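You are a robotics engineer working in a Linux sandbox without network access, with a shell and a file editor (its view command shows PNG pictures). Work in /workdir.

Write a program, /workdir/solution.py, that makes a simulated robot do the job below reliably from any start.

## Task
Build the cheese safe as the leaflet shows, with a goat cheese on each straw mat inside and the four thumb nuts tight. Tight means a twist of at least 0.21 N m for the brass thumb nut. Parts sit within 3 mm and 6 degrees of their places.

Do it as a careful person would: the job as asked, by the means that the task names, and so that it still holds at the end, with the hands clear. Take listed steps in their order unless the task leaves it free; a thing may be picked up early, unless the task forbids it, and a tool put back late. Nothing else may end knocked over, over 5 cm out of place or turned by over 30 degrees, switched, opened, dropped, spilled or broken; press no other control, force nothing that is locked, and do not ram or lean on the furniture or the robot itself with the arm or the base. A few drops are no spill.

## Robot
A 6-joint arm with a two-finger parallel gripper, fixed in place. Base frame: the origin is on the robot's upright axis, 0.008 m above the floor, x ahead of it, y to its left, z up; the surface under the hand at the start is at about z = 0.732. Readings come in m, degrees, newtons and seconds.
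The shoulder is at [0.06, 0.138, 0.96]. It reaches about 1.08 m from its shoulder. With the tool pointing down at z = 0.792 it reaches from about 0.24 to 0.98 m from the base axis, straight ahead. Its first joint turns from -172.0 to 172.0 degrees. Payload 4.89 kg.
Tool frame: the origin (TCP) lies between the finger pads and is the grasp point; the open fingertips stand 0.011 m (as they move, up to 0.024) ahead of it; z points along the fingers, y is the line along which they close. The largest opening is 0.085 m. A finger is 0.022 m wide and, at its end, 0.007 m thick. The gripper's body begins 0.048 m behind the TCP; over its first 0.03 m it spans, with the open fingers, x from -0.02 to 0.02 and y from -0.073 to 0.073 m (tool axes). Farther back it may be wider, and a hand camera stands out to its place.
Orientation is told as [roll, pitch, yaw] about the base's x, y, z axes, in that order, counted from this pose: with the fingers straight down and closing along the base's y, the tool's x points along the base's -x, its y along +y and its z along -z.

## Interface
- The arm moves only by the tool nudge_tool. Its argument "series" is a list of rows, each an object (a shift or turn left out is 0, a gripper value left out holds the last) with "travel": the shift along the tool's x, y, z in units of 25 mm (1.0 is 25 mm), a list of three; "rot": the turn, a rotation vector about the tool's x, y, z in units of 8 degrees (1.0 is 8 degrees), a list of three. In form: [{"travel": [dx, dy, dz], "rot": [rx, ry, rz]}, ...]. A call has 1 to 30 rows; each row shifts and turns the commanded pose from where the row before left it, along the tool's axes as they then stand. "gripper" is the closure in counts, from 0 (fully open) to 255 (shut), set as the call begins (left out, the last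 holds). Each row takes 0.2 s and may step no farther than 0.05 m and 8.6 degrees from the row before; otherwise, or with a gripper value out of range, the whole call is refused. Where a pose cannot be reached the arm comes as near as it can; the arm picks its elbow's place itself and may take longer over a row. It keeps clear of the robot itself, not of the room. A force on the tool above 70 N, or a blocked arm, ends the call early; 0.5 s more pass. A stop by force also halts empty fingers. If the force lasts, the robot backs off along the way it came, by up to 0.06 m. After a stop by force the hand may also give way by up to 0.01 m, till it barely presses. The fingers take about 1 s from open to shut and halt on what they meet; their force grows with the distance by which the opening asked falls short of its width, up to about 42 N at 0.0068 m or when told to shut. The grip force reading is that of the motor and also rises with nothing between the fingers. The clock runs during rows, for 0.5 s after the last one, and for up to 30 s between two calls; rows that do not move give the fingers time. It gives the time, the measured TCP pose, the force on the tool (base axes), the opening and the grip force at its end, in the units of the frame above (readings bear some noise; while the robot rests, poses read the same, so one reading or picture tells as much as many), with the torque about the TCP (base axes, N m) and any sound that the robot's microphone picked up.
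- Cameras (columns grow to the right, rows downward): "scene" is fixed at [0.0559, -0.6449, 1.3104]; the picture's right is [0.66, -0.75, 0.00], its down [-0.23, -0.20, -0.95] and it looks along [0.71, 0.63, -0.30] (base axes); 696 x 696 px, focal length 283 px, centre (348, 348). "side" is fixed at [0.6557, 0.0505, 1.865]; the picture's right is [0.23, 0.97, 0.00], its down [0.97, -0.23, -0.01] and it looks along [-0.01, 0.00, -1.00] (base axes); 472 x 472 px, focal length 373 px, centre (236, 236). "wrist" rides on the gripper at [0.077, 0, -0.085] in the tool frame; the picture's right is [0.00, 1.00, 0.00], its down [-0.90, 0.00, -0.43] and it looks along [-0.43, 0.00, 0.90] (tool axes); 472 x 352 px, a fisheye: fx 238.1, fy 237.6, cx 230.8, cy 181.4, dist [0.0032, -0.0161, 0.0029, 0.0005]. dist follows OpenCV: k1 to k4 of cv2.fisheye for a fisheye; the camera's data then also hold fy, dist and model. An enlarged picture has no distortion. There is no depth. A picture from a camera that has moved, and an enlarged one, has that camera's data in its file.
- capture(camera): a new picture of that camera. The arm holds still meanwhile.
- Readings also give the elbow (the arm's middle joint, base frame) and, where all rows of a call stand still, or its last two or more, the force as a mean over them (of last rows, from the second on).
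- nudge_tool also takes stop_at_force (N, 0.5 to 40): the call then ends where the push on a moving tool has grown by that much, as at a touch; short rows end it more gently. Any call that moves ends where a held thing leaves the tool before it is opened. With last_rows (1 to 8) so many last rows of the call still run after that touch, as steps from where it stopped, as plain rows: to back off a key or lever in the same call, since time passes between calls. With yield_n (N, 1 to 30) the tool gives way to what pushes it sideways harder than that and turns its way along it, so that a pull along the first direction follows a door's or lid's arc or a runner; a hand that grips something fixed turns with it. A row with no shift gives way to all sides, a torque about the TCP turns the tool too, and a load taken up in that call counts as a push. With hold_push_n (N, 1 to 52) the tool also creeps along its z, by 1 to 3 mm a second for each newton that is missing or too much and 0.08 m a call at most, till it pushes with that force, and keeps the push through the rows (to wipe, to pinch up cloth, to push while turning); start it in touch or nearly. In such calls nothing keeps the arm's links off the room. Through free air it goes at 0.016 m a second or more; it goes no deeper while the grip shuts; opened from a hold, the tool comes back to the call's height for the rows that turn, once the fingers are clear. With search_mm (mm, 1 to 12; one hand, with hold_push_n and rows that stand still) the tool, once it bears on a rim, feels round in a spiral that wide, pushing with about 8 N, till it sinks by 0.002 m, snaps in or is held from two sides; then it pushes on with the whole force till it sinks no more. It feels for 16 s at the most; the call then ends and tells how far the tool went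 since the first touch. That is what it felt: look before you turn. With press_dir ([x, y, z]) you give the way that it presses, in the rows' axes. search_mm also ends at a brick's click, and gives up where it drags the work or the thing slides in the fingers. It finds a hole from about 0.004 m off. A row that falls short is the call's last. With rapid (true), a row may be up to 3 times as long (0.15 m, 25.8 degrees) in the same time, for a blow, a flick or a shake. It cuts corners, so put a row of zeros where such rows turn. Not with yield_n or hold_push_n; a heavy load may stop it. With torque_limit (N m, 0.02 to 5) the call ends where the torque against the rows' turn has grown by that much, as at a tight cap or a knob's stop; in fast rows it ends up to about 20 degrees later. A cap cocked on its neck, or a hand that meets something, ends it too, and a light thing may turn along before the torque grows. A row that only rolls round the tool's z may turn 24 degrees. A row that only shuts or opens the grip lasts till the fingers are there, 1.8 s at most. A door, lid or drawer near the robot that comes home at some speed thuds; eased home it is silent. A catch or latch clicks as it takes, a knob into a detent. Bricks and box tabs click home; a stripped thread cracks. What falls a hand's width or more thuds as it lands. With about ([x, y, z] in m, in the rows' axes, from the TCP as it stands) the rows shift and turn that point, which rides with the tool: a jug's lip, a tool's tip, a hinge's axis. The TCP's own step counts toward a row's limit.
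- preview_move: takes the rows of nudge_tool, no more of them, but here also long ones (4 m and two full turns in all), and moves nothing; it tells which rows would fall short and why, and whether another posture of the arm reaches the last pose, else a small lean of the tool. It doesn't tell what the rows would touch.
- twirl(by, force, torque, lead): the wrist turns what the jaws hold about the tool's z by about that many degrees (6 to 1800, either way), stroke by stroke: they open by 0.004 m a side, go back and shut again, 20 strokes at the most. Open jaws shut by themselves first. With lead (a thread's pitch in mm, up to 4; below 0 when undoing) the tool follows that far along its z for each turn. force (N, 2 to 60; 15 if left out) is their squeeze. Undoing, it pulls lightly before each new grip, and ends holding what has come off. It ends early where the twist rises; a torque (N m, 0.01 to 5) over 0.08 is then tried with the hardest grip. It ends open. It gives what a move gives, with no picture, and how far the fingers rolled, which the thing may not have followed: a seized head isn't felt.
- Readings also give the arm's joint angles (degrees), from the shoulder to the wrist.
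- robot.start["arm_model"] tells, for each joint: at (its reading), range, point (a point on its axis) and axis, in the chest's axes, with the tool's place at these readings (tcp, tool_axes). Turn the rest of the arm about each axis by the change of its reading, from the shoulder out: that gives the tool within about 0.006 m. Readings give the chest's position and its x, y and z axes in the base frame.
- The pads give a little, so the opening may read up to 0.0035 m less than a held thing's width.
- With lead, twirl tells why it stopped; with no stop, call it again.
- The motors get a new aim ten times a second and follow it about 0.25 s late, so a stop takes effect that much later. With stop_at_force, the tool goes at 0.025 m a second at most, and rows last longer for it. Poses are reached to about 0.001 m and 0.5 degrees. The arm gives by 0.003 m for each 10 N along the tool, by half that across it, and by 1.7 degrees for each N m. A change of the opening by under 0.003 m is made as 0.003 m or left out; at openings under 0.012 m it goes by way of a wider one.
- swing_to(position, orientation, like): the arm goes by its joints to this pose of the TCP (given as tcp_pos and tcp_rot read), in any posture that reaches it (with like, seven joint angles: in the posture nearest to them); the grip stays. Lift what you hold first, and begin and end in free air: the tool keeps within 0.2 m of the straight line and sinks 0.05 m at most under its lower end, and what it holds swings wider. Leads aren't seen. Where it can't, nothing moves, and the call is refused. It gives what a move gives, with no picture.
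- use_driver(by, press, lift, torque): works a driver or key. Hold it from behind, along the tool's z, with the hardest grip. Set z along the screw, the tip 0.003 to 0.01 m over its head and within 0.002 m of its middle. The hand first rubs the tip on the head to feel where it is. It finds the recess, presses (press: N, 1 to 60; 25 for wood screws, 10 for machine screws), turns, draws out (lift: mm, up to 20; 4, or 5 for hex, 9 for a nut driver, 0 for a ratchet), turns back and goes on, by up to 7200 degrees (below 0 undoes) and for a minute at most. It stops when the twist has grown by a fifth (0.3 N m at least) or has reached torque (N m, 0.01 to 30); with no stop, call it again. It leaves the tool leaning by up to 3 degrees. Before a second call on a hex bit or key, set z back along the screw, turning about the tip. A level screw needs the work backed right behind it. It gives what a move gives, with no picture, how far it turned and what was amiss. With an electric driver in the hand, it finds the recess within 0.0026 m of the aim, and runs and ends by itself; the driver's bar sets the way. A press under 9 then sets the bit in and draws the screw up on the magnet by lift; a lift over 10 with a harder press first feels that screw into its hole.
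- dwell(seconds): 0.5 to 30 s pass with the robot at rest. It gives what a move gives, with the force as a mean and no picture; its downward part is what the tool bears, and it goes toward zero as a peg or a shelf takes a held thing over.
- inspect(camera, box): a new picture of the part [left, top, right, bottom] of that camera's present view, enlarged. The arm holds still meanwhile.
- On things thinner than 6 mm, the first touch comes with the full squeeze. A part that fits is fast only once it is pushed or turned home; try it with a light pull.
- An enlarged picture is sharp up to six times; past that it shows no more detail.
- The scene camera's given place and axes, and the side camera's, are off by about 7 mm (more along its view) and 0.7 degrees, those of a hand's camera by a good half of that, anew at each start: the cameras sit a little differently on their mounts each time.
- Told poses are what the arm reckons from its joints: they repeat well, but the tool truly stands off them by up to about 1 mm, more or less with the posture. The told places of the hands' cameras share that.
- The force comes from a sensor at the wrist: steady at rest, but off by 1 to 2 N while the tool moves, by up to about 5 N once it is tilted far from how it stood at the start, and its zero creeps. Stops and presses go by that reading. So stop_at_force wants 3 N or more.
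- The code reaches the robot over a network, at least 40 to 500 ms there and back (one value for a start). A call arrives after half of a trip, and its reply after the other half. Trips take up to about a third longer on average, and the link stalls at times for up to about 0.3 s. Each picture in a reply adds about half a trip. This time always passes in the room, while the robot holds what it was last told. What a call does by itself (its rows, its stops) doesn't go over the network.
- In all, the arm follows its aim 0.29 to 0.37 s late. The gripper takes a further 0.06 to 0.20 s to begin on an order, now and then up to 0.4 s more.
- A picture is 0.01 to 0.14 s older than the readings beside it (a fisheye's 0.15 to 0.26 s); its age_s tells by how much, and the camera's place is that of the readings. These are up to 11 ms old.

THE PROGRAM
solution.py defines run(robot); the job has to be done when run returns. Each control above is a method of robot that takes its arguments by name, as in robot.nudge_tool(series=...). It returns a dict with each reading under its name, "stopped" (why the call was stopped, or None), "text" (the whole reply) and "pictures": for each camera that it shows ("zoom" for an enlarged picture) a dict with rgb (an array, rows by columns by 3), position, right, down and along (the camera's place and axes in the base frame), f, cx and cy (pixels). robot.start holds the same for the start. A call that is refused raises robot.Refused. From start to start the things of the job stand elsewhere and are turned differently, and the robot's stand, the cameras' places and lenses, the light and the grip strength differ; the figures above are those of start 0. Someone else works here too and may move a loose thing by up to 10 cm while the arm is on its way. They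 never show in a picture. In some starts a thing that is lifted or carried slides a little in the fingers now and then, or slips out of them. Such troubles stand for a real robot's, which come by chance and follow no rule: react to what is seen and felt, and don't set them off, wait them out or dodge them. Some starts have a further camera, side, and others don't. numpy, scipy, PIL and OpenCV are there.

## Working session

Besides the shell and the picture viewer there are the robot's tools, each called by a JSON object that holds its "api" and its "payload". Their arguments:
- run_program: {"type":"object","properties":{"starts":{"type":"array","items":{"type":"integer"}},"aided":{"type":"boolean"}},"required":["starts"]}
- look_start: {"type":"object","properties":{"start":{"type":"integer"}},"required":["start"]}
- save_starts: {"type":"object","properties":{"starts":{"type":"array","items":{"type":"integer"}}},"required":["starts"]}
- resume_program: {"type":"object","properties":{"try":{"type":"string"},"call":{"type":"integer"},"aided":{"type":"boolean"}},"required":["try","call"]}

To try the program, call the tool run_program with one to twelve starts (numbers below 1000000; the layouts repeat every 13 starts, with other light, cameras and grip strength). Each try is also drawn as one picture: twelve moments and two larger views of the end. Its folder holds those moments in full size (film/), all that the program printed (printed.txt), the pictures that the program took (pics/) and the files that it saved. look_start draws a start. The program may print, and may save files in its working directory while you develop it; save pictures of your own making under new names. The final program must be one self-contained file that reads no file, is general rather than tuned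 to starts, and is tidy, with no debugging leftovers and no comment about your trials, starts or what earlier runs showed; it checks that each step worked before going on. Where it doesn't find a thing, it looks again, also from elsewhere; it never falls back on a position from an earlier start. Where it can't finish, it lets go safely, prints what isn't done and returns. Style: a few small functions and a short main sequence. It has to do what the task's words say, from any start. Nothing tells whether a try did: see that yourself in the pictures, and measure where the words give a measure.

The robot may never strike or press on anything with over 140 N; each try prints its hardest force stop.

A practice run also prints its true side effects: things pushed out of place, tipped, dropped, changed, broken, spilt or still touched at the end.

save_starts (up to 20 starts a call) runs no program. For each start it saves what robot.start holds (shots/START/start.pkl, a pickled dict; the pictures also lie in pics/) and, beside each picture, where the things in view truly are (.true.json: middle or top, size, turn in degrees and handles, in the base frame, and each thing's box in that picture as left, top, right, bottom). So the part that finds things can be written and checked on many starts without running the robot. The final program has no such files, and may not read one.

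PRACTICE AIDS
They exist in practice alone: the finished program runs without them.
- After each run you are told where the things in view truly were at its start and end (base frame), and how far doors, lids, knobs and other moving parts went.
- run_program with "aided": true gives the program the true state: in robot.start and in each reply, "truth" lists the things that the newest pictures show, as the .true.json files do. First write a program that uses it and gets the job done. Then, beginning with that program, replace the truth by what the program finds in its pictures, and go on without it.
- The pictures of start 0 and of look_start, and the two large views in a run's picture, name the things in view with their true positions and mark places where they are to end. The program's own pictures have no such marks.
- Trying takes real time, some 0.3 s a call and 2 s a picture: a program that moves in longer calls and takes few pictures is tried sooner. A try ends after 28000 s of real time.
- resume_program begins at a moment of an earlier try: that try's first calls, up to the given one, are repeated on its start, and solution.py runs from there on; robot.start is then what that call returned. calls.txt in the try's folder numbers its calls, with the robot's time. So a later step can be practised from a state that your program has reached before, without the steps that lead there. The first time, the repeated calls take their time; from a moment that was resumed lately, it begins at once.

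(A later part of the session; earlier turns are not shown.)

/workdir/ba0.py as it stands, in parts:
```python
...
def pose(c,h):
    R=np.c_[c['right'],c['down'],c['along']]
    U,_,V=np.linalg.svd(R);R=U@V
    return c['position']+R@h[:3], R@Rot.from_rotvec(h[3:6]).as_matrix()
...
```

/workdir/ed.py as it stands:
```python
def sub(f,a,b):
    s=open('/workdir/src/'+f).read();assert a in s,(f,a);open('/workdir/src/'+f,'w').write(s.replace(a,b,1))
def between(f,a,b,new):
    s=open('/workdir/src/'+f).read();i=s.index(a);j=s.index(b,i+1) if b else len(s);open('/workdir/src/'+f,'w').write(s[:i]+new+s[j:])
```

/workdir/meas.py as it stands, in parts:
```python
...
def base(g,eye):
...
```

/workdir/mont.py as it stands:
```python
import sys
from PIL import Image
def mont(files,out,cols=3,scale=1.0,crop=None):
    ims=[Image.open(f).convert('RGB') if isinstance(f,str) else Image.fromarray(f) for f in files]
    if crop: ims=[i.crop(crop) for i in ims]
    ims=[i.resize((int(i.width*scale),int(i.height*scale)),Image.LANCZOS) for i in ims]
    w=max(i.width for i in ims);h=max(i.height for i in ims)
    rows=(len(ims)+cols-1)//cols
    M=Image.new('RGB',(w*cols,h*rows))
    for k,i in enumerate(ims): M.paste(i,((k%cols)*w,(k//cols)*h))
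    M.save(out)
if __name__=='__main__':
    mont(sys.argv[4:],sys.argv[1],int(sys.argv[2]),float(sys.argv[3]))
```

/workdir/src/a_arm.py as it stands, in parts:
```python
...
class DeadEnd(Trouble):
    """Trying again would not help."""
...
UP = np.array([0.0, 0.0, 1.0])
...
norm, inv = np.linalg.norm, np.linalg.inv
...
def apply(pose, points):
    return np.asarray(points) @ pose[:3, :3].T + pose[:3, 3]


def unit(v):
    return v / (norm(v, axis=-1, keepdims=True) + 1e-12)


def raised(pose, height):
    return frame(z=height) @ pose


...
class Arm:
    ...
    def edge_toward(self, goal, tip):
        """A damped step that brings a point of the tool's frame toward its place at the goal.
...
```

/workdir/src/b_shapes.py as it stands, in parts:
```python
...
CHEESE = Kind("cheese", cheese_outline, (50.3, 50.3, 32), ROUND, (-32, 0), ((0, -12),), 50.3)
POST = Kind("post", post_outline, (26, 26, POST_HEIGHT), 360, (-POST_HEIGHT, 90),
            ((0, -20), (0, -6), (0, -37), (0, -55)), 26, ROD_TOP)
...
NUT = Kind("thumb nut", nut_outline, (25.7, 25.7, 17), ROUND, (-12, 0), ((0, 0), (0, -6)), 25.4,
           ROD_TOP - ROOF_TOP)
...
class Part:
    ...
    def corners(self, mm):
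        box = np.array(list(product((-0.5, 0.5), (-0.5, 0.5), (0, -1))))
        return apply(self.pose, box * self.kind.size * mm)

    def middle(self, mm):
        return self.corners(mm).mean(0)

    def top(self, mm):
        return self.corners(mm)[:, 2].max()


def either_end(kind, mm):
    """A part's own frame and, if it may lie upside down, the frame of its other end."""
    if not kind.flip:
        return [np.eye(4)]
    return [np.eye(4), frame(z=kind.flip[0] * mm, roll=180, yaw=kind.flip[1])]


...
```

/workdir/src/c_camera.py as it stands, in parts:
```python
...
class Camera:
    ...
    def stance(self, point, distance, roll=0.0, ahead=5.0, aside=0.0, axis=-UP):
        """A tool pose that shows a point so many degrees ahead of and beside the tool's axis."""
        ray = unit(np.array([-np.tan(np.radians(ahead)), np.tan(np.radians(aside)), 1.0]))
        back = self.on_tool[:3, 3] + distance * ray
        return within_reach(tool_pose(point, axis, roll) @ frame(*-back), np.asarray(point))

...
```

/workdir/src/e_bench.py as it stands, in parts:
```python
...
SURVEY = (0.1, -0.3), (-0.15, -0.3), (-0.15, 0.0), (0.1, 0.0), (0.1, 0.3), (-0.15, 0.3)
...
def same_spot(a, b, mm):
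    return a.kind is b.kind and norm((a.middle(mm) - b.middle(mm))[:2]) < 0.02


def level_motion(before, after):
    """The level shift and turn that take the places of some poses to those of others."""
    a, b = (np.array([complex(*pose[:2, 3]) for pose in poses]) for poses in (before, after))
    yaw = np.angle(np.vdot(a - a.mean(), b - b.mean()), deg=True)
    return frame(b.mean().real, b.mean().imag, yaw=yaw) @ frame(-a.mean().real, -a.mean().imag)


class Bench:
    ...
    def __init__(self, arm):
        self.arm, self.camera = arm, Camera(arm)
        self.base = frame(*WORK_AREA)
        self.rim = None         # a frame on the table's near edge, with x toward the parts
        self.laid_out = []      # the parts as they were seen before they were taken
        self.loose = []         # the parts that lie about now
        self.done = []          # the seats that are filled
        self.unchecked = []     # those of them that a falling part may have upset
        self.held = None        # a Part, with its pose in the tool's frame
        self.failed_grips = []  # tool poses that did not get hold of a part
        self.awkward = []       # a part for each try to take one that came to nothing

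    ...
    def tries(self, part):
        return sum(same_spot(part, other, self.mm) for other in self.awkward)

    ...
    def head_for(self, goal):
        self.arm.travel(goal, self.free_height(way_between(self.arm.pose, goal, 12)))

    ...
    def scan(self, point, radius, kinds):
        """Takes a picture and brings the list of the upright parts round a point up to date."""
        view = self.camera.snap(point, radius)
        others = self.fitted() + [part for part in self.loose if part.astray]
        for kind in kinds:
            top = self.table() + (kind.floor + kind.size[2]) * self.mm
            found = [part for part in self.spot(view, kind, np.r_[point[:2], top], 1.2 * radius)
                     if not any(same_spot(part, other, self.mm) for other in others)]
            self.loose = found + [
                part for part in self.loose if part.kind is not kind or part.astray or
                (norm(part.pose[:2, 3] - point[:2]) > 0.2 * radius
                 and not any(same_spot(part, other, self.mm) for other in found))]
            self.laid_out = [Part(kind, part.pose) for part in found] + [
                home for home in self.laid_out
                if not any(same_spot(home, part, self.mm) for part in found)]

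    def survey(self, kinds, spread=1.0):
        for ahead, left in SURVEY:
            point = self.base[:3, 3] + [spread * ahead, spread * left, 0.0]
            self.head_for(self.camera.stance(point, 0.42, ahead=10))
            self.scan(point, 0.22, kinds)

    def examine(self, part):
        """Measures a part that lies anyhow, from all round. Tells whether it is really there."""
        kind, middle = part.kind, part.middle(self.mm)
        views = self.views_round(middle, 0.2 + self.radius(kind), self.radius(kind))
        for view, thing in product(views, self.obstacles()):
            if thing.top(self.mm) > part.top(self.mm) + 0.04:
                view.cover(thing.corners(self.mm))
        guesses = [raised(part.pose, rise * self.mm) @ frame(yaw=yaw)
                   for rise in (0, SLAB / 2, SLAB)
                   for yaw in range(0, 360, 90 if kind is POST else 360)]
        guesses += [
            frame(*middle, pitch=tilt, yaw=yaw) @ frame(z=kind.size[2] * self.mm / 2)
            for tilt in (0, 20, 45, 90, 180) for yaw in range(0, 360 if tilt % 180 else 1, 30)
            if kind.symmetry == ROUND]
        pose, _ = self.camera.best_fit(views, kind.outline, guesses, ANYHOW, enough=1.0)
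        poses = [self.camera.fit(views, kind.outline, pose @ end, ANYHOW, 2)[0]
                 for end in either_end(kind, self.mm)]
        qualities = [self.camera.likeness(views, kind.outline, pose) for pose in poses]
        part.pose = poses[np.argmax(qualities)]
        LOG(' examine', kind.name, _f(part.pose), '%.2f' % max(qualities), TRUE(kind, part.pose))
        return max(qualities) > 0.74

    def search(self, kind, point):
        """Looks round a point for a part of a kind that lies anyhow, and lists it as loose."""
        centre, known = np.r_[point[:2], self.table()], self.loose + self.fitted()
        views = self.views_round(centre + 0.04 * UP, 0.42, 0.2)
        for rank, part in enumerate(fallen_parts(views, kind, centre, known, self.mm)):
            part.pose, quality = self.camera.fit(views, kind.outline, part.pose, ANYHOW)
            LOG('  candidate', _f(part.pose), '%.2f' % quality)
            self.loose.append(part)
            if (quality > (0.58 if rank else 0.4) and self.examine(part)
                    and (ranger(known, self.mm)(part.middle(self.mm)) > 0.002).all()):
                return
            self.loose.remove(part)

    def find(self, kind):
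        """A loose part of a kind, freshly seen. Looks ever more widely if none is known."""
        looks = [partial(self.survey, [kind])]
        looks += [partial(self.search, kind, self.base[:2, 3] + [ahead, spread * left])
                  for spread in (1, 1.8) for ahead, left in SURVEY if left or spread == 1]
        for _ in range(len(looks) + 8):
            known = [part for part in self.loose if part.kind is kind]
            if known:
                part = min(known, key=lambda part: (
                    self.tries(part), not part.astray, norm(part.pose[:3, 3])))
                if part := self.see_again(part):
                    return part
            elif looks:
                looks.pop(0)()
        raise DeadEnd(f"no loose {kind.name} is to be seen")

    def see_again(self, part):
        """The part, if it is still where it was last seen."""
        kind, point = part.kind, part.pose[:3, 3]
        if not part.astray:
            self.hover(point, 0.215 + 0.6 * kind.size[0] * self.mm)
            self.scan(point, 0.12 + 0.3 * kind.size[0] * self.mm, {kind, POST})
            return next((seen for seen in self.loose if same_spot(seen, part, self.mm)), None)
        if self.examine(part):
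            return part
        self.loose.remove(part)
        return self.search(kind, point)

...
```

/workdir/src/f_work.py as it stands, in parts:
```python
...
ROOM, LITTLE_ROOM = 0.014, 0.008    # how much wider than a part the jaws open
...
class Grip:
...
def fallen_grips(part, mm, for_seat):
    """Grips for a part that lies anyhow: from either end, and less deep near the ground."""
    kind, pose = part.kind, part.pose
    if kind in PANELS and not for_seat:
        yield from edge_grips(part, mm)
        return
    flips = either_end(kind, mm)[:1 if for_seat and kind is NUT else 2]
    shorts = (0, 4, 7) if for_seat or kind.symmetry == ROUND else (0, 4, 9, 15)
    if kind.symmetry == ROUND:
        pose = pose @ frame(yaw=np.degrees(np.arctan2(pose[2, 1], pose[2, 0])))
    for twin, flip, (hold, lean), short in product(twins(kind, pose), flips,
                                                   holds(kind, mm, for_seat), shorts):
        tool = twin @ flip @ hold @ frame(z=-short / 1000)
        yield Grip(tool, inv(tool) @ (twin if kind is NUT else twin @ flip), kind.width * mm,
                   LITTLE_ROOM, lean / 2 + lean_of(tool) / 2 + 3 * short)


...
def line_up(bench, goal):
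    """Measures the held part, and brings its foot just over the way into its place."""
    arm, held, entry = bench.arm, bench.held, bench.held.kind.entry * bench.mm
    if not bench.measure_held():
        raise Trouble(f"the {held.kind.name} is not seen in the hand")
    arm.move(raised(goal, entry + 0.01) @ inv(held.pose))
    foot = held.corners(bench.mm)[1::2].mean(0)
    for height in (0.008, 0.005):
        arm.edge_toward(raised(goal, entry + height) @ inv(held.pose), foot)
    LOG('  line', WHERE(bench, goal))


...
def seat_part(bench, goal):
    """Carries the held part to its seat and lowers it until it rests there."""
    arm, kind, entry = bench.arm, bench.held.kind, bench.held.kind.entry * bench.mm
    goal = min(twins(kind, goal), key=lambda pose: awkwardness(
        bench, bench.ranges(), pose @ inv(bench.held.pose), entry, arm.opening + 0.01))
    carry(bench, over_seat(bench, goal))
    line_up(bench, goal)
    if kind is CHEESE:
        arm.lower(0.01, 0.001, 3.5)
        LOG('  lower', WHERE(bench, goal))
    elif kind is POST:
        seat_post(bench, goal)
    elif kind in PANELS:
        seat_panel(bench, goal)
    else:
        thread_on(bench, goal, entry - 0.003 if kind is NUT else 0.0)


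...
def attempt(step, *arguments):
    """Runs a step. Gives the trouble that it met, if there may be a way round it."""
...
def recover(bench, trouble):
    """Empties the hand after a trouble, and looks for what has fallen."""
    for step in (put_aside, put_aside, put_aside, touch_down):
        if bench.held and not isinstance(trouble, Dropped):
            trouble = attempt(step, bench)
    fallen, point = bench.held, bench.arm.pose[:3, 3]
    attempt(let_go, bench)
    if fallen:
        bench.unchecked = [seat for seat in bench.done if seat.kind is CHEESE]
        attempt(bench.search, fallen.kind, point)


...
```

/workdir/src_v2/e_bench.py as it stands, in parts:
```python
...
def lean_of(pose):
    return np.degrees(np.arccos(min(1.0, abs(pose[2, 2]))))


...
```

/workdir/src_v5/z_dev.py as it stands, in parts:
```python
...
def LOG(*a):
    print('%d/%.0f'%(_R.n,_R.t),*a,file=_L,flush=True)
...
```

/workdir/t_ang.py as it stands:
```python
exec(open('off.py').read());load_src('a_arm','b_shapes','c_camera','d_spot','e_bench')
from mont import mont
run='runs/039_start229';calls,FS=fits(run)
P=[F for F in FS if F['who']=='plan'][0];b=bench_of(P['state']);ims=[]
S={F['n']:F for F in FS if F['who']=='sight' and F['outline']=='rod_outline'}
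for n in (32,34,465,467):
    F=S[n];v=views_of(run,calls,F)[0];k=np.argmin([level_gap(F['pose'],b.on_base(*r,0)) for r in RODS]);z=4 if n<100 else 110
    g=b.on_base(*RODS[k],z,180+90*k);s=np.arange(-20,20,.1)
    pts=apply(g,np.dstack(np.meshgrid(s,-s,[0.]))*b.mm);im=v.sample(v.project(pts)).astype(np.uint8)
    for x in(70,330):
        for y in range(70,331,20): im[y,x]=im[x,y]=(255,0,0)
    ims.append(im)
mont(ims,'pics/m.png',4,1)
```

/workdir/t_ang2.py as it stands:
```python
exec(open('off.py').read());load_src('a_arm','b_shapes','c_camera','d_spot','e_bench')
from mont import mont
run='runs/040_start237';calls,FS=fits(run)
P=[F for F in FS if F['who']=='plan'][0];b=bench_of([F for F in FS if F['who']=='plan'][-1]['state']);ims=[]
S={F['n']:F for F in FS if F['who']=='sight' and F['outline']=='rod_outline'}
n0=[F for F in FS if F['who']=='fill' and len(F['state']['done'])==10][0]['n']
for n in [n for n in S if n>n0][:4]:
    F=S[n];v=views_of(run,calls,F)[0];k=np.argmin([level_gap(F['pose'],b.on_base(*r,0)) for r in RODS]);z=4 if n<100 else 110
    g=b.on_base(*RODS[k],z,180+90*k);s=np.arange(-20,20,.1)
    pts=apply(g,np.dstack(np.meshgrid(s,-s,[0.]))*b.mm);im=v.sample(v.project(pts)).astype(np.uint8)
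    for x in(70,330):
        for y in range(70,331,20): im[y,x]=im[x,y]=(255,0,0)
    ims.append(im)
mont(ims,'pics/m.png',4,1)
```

```bash
cd /workdir && python3 rec.py '040_*' | grep -v "thumb nut (\|put \|plan 2[0-9] " | cut -c1-125; grep -c "probe [2-9]" runs/040_*/dev.txt | tr '\n' ' '; sed -e "s/039_start229/040_start237/; s/for n in (32,34,465,467):/n0=[F for F in FS if F['who']=='fill' and len(F['state']['done'])==10][0]['n']\nfor n in [n for n in S if n>n0][:4]:/; s/b=bench_of(P\['state'\])/b=bench_of([F for F in FS if F['who']=='plan'][-1]['state'])/" t_ang.py > t_ang2.py && python3 t_ang2.py
```

```text
== 040_start234
395 TROUBLE a part slipped out of the fingers (693 -48 947|0 0 -11)
423 plan 181 (657 2 764|180 15 157) (0 0 17|180 -15 180) 24 (604 64 748|0 0 -17)
477 TROUBLE the thumb nut is not as it seemed (951 -68 800|0 0 60)
513 plan 194 (1029 -35 760|-180 15 -180) (0 0 13|180 -15 180) 24 (604 64 748|0 0 -17)
== 040_start235
443 plan 189 (803 27 773|-180 15 -30) (0 0 13|180 -15 180) 26 (522 241 760|0 0 -13)
== 040_start236
361 TROUBLE a part slipped out of the fingers (758 140 937|0 0 22)
379 examine roof (758 141 755|0 0 -157) 0.99 
399 examine roof (758 141 755|0 0 -157) 1.00 
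399 plan 3 (758 140 786|180 0 -157) (0 0 31|-180 0 -180) 13 False
431 TROUBLE a part slipped out of the fingers (424 486 969|0 0 24)
== 040_start237
43 TROUBLE a part slipped out of the fingers (337 170 771|0 0 5)
140 TROUBLE a part slipped out of the fingers (426 436 1031|0 0 53)
158 examine post (411 466 740|-180 0 -109) 1.00 
174 examine post (411 467 739|-180 0 -109) 0.99 
174 plan 3 (411 466 846|-180 0 -109) (0 0 -8|180 0 90) 27 False
182 TROUBLE a part slipped out of the fingers (435 421 1031|0 0 45)
200 examine post (490 549 753|90 0 144) 0.99 
216 examine post (490 549 753|90 0 144) 1.00 
216 plan 213 (426 462 765|-180 0 -126) (6 0 13|0 90 0) 27 (406 486 855|0 0 118)
244 examine post (406 483 854|0 0 117) 0.99 
244 plan 2 (406 483 846|-180 0 -63) (0 0 -8|-180 0 -180) 27 False
332 examine post (598 111 737|75 88 170) 0.34 
348 examine post (643 187 772|29 73 31) 0.56 
364 examine post (541 191 715|-116 -14 98) 0.46 
372 examine post (615 441 755|-136 -70 -107) 0.22 
380 examine post (577 546 760|90 51 -162) 0.41 
396 examine post (703 275 751|132 73 137) 0.39 
412 examine post (505 686 753|-71 90 -6) 0.98 
420 examine post (505 686 753|-90 90 -25) 0.98 
420 plan 208 (459 588 765|-180 0 -115) (6 0 13|90 0 90) 27 (428 454 855|0 0 -152)
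449 examine post (431 451 740|-180 0 -153) 0.41 
465 examine post (426 460 854|0 0 -152) 0.99 
473 examine post (426 460 854|0 0 -152) 0.98 
473 plan 2 (426 460 846|-180 0 -152) (0 0 -8|180 0 0) 27 False
723 TROUBLE the thumb nut is not as it seemed (782 260 810|0 0 150)
== 040_start238
40 TROUBLE the cheese is not as it seemed (441 25 803|0 0 0)
== 040_start239
352 TROUBLE a part slipped out of the fingers (877 -284 959|0 0 -92)
370 examine roof (877 -284 752|0 0 88) 1.00 
390 examine roof (877 -284 752|0 0 88) 1.00 
390 plan 3 (877 -284 783|180 0 88) (0 0 31|180 0 180) 13 False
== 040_start240
413 plan 190 (569 182 772|180 15 -180) (0 0 13|180 -15 180) 27 (550 227 759|0 0 -40)
== 040_start241
== 040_start242
== 040_start243
65 TROUBLE the cheese is not as it seemed (482 89 812|0 0 -24)
== 040_start244
== 040_start245
runs/040_start234/dev.txt:0 runs/040_start235/dev.txt:0 runs/040_start236/dev.txt:1 runs/040_start237/dev.txt:1 runs/040_start238/dev.txt:0 runs/040_start239/dev.txt:0 runs/040_start240/dev.txt:0 runs/040_start241/dev.txt:0 runs/040_start242/dev.txt:0 runs/040_start243/dev.txt:1 runs/040_start244/dev.txt:0 runs/040_start245/dev.txt:4 
```

View /workdir/pics/m.png

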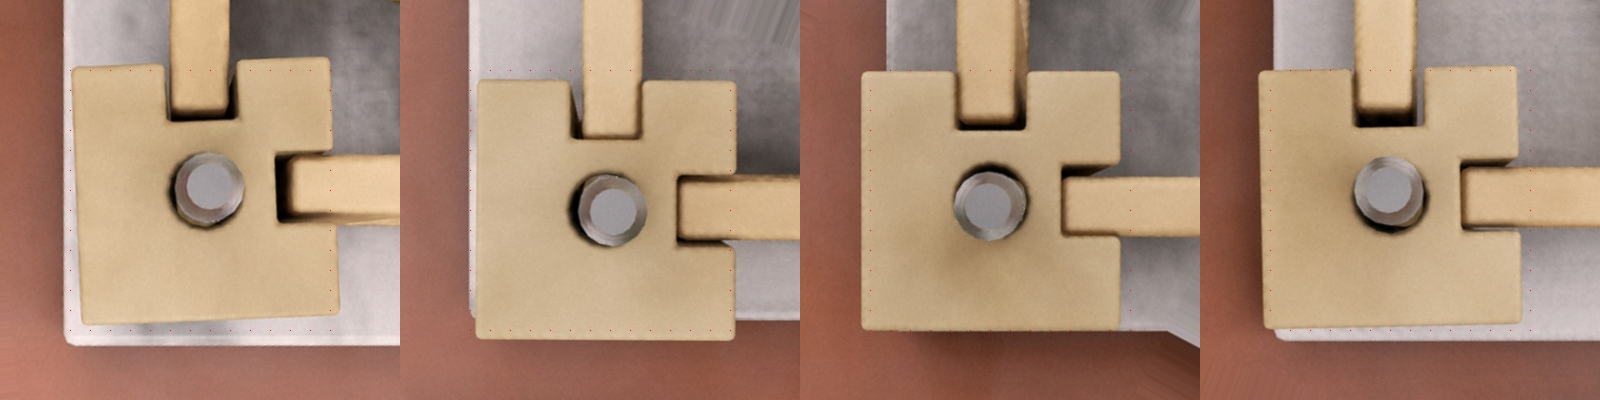

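```bash
cd /workdir && rm -rf src_v5 && cp -r src src_v5 && python3 - <<'E'
from ed import *
sub('e_bench.py','''        self.done = []  ''','''        self.gone = []          # the parts that were no longer seen where they had stood
        self.done = []  ''')
between('e_bench.py','''            self.loose = found + [
                part for part in self.loose if part.kind is not kind''','''            self.laid_out = [Part(kind, part.pose) for part in found]''','''            unseen = [part for part in self.loose if part.astray
                      or not any(same_spot(part, other, self.mm) for other in found)]
            self.gone += [part for part in unseen if part.kind is kind and not part.astray
                          and norm(part.pose[:2, 3] - point[:2]) <= 0.2 * radius]
            self.loose = found + [part for part in unseen if part not in self.gone]
''')
sub('e_bench.py','''                 for end in either_end(kind, self.mm)]
        qualities''','''                 for end in either_end(kind, self.mm)[:1 if kind is POST else 2]]
        qualities''')
sub('e_bench.py','''            LOG('  candidate',''','''            if kind is POST:
                part.pose = toppled_from(centre, part, self.mm)
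            LOG('  candidate',''')
sub('e_bench.py','''def level_motion(before, after):''','''def toppled_from(point, part, mm):
    """The pose of a part whose ends look alike, with its top upward or else away from a point."""
    away = unit((part.middle(mm) - point) * [1, 1, 0]) + 2 * UP
    return max((part.pose @ end for end in either_end(part.kind, mm)),
               key=lambda pose: pose[:3, 2] @ away)


def level_motion(before, after):''')
between('e_bench.py','''    def find(self, kind):''','''    def see_again''','''    def wider_looks(self, kind):
        """Looks ever more widely for parts of a kind, one look at a time."""
        yield self.survey([kind])
        points = [part.pose[:2, 3] for part in reversed(self.gone) if part.kind is kind][:3]
        points += [self.base[:2, 3] + [ahead, spread * left]
                   for spread in (1, 1.8) for ahead, left in SURVEY if left or spread == 1]
        for point in points:
            yield self.search(kind, point)

    def find(self, kind):
        """A loose part of a kind, freshly seen."""
        looks = self.wider_looks(kind)
        for _ in range(22):
            known = [part for part in self.loose if part.kind is kind]
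            if not known:
                next(looks, None)
            elif part := self.see_again(min(known, key=lambda part: (
                    self.tries(part), not part.astray, norm(part.pose[:3, 3])))):
                return part
        raise DeadEnd(f"no loose {kind.name} is to be seen")

''')
between('e_bench.py','''    def survey(self, kinds, spread=1.0):''','''            self.head_for(self.camera.stance(point, 0.42''','''    def survey(self, kinds):
        for ahead, left in SURVEY:
            point = self.base[:3, 3] + [ahead, left, 0.0]
''')
sub('f_work.py','''        yield Grip(tool, inv(tool) @ (twin if kind is NUT else twin @ flip), kind.width * mm,
                   LITTLE_ROOM, lean / 2 + lean_of(tool) / 2 + 3 * short)''','''        upended = kind is POST and flip[2, 2] < 0
        for own in (twin,) if kind is NUT else (twin @ flip, twin)[:1 + upended]:
            yield Grip(tool, inv(tool) @ own, kind.width * mm, LITTLE_ROOM,
                       (lean + lean_of(tool)) / 2 + 3 * short + 300 * (upended and own is not twin))''')
sub('f_work.py','''    fallen, point = bench.held, bench.arm.pose[:3, 3]
    attempt(let_go, bench)
    if fallen:
        bench.unchecked = [seat for seat in bench.done if seat.kind is CHEESE]
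        attempt(bench.search, fallen.kind, point)''','''    fallen, tool = bench.held, bench.arm.pose
    attempt(let_go, bench)
    if fallen:
        bench.unchecked = [seat for seat in bench.done if seat.kind is CHEESE]
        attempt(bench.search, fallen.kind, apply(tool, fallen.foot(bench.mm)))''')
sub('b_shapes.py','''    def top(self, mm):''','''    def foot(self, mm):
        return self.corners(mm)[1::2].mean(0)

    def top(self, mm):''')
sub('f_work.py','''    foot = held.corners(bench.mm)[1::2].mean(0)
    for height in (0.008, 0.005):
        arm.edge_toward(raised(goal, entry + height) @ inv(held.pose), foot)''','''    for height in (0.008, 0.005):
        arm.edge_toward(raised(goal, entry + height) @ inv(held.pose), held.foot(bench.mm))''')
E
grep -n "survey(" src/[a-f]_*.py; sed -n '/^def fallen_grips/,/^def edge_grips/p' src/f_work.py; python3 rec.py 040_start245 200 400 -v | grep -E "in hand|probe|grooves|lower" | cut -c1-100
```

```text
src/e_bench.py:161:    def survey(self, kinds):
src/e_bench.py:206:        yield self.survey([kind])
src/f_work.py:567:        bench.survey([SLATE, CHEESE, POST, *PANELS, ROOF, NUT])
def fallen_grips(part, mm, for_seat):
    """Grips for a part that lies anyhow: from either end, and less deep near the ground."""
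    kind, pose = part.kind, part.pose
    if kind in PANELS and not for_seat:
        yield from edge_grips(part, mm)
        return
    flips = either_end(kind, mm)[:1 if for_seat and kind is NUT else 2]
    shorts = (0, 4, 7) if for_seat or kind.symmetry == ROUND else (0, 4, 9, 15)
    if kind.symmetry == ROUND:
        pose = pose @ frame(yaw=np.degrees(np.arctan2(pose[2, 1], pose[2, 0])))
    for twin, flip, (hold, lean), short in product(twins(kind, pose), flips,
                                                   holds(kind, mm, for_seat), shorts):
        tool = twin @ flip @ hold @ frame(z=-short / 1000)
        upended = kind is POST and flip[2, 2] < 0
        for own in (twin,) if kind is NUT else (twin @ flip, twin)[:1 + upended]:
            yield Grip(tool, inv(tool) @ own, kind.width * mm, LITTLE_ROOM,
                       (lean + lean_of(tool)) / 2 + 3 * short + 300 * (upended and own is not twin))


def edge_grips(part, mm):
209 grooves 0.17 0.05 -0.40 span 111.11
222 in hand (-0.1 -0.8 -0.2|-0.0 -0.0 0.0) 0.97
227 probe 1 (-0.0 -0.2 104|-0.1 -0.2 -0.0) F[ 0.4 0.1 -1.2] 
229 lower (0.6 -0.9 0.3|-0.1 -0.3 -0.0) F[0.4 0.3 0.3] 
241 grooves 0.03 -0.45 -0.08 span 109.14
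254 in hand (-0.1 -0.5 -0.6|-0.1 0.1 -0.0) 0.94
259 probe 1 (-0.2 -0.5 104|0.1 -0.0 -0.2) F[ 0.8 0.2 -0.8] 
261 lower (0.2 -0.2 -0.5|0.2 -0.1 -0.2) F[ 0.8 0.5 -0.5] 
273 grooves 0.00 0.13 0.26 span 150.85
286 in hand (-0.1 -0.6 0.8|-0.1 0.1 0.0) 0.94
291 probe 1 (-0.2 -0.1 104|-0.4 -0.2 0.0) F[ 0.2 -0.8 -1.1] 
293 lower (-0.3 -1.3 0.4|-0.4 -0.2 0.0) F[ 0.5 -0.6 -0.5] 
305 grooves -0.56 0.04 -0.48 span 150.01
319 in hand (-0.6 -0.5 -2.6|-0.1 -0.5 0.1) 0.89
323 probe 1 (0.5 -0.7 107|-0.1 0.4 -0.4) F[-1.1 0.6 -1. ] 
327 in hand (-0.3 0.1 0.2|-0.0 0.2 0.1) 0.95
331 probe 2 (0.6 -0.1 114|0.0 0.2 0.0) F[-0.2 1.1 -1.6] 
335 in hand (0.0 0.1 0.5|-0.1 -0.1 -0.2) 0.99
339 probe 3 (0.8 -0.4 113|-0.1 -0.3 0.2) F[-0.9 0.6 -1. ] 
343 in hand (-0.1 -0.3 0.4|0.1 0.1 0.1) 0.95
347 probe 4 (0.6 0.2 113|-0.3 0.1 -0.2) F[-0.9 0.6 -1.3] 
351 in hand (-0.1 0.1 0.2|-0.0 0.1 0.1) 0.94
356 probe 5 (0.6 0.0 104|0.2 -0.0 0.2) F[-1.2 1.1 -0.8] 
358 lower (-0.5 0.6 0.8|0.2 -0.1 0.2) F[-0.5 1. -0.2] 
383 in hand (0.0 -0.2 0.6|0.1 0.1 -0.0) 0.88
387 lower (-0.6 -0.3 -0.9|-0.2 -0.1 -0.0) F[-0.3 -0.7 -2.3] 
```

```bash
cd /workdir && cat build.sh && wc -l src/*.py && diff -r src_v5 src
```

```text
#!/bin/bash
cd /workdir
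if [ "$1" = final ]; then cat src/[a-g]_*.py | grep -v '^ *LOG(' | python3 -c 'import sys;print(sys.stdin.read().rstrip())' > solution.py; else cat src/[a-h]_*.py "$@" src/z_dev.py > solution.py; fi
python3 -m py_compile solution.py && wc -l solution.py
   260 src/a_arm.py
   259 src/b_shapes.py
   162 src/c_camera.py
   144 src/d_spot.py
    21 src/dev_head.py
   352 src/e_bench.py
   575 src/f_work.py
     2 src/h_all.py
   392 src/old_core.py
     1 src/x_cfg.py
    29 src/x_drop.py
    30 src/x_flip.py
    10 src/x_hand.py
    11 src/x_mesh.py
     5 src/x_one.py
    20 src/x_panel.py
    22 src/x_probe.py
    18 src/x_q.py
    18 src/x_slip.py
    15 src/x_state.py
    23 src/x_survey.py
    65 src/z_dev.py
  2434 total
diff -r src_v5/b_shapes.py src/b_shapes.py
212a213,215
>     def foot(self, mm):
>         return self.corners(mm)[1::2].mean(0)
> 
diff -r src_v5/e_bench.py src/e_bench.py
21a22,28
> def toppled_from(point, part, mm):
>     """The pose of a part whose ends look alike, with its top upward or else away from a point."""
>     away = unit((part.middle(mm) - point) * [1, 1, 0]) + 2 * UP
>     return max((part.pose @ end for end in either_end(part.kind, mm)),
>                key=lambda pose: pose[:3, 2] @ away)
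> 
> 
37a45
>         self.gone = []          # the parts that were no longer seen where they had stood
144,147c152,156
<             self.loose = found + [
<                 part for part in self.loose if part.kind is not kind or part.astray or
<                 (norm(part.pose[:2, 3] - point[:2]) > 0.2 * radius
<                  and not any(same_spot(part, other, self.mm) for other in found))]
---
>             unseen = [part for part in self.loose if part.astray
>                       or not any(same_spot(part, other, self.mm) for other in found)]
>             self.gone += [part for part in unseen if part.kind is kind and not part.astray
>                           and norm(part.pose[:2, 3] - point[:2]) <= 0.2 * radius]
>             self.loose = found + [part for part in unseen if part not in self.gone]
152c161
<     def survey(self, kinds, spread=1.0):
---
>     def survey(self, kinds):
154c163
<             point = self.base[:3, 3] + [spread * ahead, spread * left, 0.0]
---
>             point = self.base[:3, 3] + [ahead, left, 0.0]
174c183
<                  for end in either_end(kind, self.mm)]
---
>                  for end in either_end(kind, self.mm)[:1 if kind is POST else 2]]
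185a195,196
>             if kind is POST:
>                 part.pose = toppled_from(centre, part, self.mm)
192a204,212
>     def wider_looks(self, kind):
>         """Looks ever more widely for parts of a kind, one look at a time."""
>         yield self.survey([kind])
>         points = [part.pose[:2, 3] for part in reversed(self.gone) if part.kind is kind][:3]
>         points += [self.base[:2, 3] + [ahead, spread * left]
>                    for spread in (1, 1.8) for ahead, left in SURVEY if left or spread == 1]
>         for point in points:
>             yield self.search(kind, point)
> 
194,198c214,216
<         """A loose part of a kind, freshly seen. Looks ever more widely if none is known."""
<         looks = [partial(self.survey, [kind])]
<         looks += [partial(self.search, kind, self.base[:2, 3] + [ahead, spread * left])
<                   for spread in (1, 1.8) for ahead, left in SURVEY if left or spread == 1]
<         for _ in range(len(looks) + 8):
---
>         """A loose part of a kind, freshly seen."""
>         looks = self.wider_looks(kind)
>         for _ in range(22):
200,206c218,222
<             if known:
<                 part = min(known, key=lambda part: (
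<                     self.tries(part), not part.astray, norm(part.pose[:3, 3])))
<                 if part := self.see_again(part):
<                     return part
<             elif looks:
<                 looks.pop(0)()
---
>             if not known:
>                 next(looks, None)
>             elif part := self.see_again(min(known, key=lambda part: (
>                     self.tries(part), not part.astray, norm(part.pose[:3, 3])))):
>                 return part
diff -r src_v5/f_work.py src/f_work.py
53,54c53,56
<         yield Grip(tool, inv(tool) @ (twin if kind is NUT else twin @ flip), kind.width * mm,
<                    LITTLE_ROOM, lean / 2 + lean_of(tool) / 2 + 3 * short)
---
>         upended = kind is POST and flip[2, 2] < 0
>         for own in (twin,) if kind is NUT else (twin @ flip, twin)[:1 + upended]:
>             yield Grip(tool, inv(tool) @ own, kind.width * mm, LITTLE_ROOM,
>                        (lean + lean_of(tool)) / 2 + 3 * short + 300 * (upended and own is not twin))
378d379
<     foot = held.corners(bench.mm)[1::2].mean(0)
380c381
<         arm.edge_toward(raised(goal, entry + height) @ inv(held.pose), foot)
---
>         arm.edge_toward(raised(goal, entry + height) @ inv(held.pose), held.foot(bench.mm))
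544c545
<     fallen, point = bench.held, bench.arm.pose[:3, 3]
---
>     fallen, tool = bench.held, bench.arm.pose
548c549
<         attempt(bench.search, fallen.kind, point)
---
>         attempt(bench.search, fallen.kind, apply(tool, fallen.foot(bench.mm)))
```

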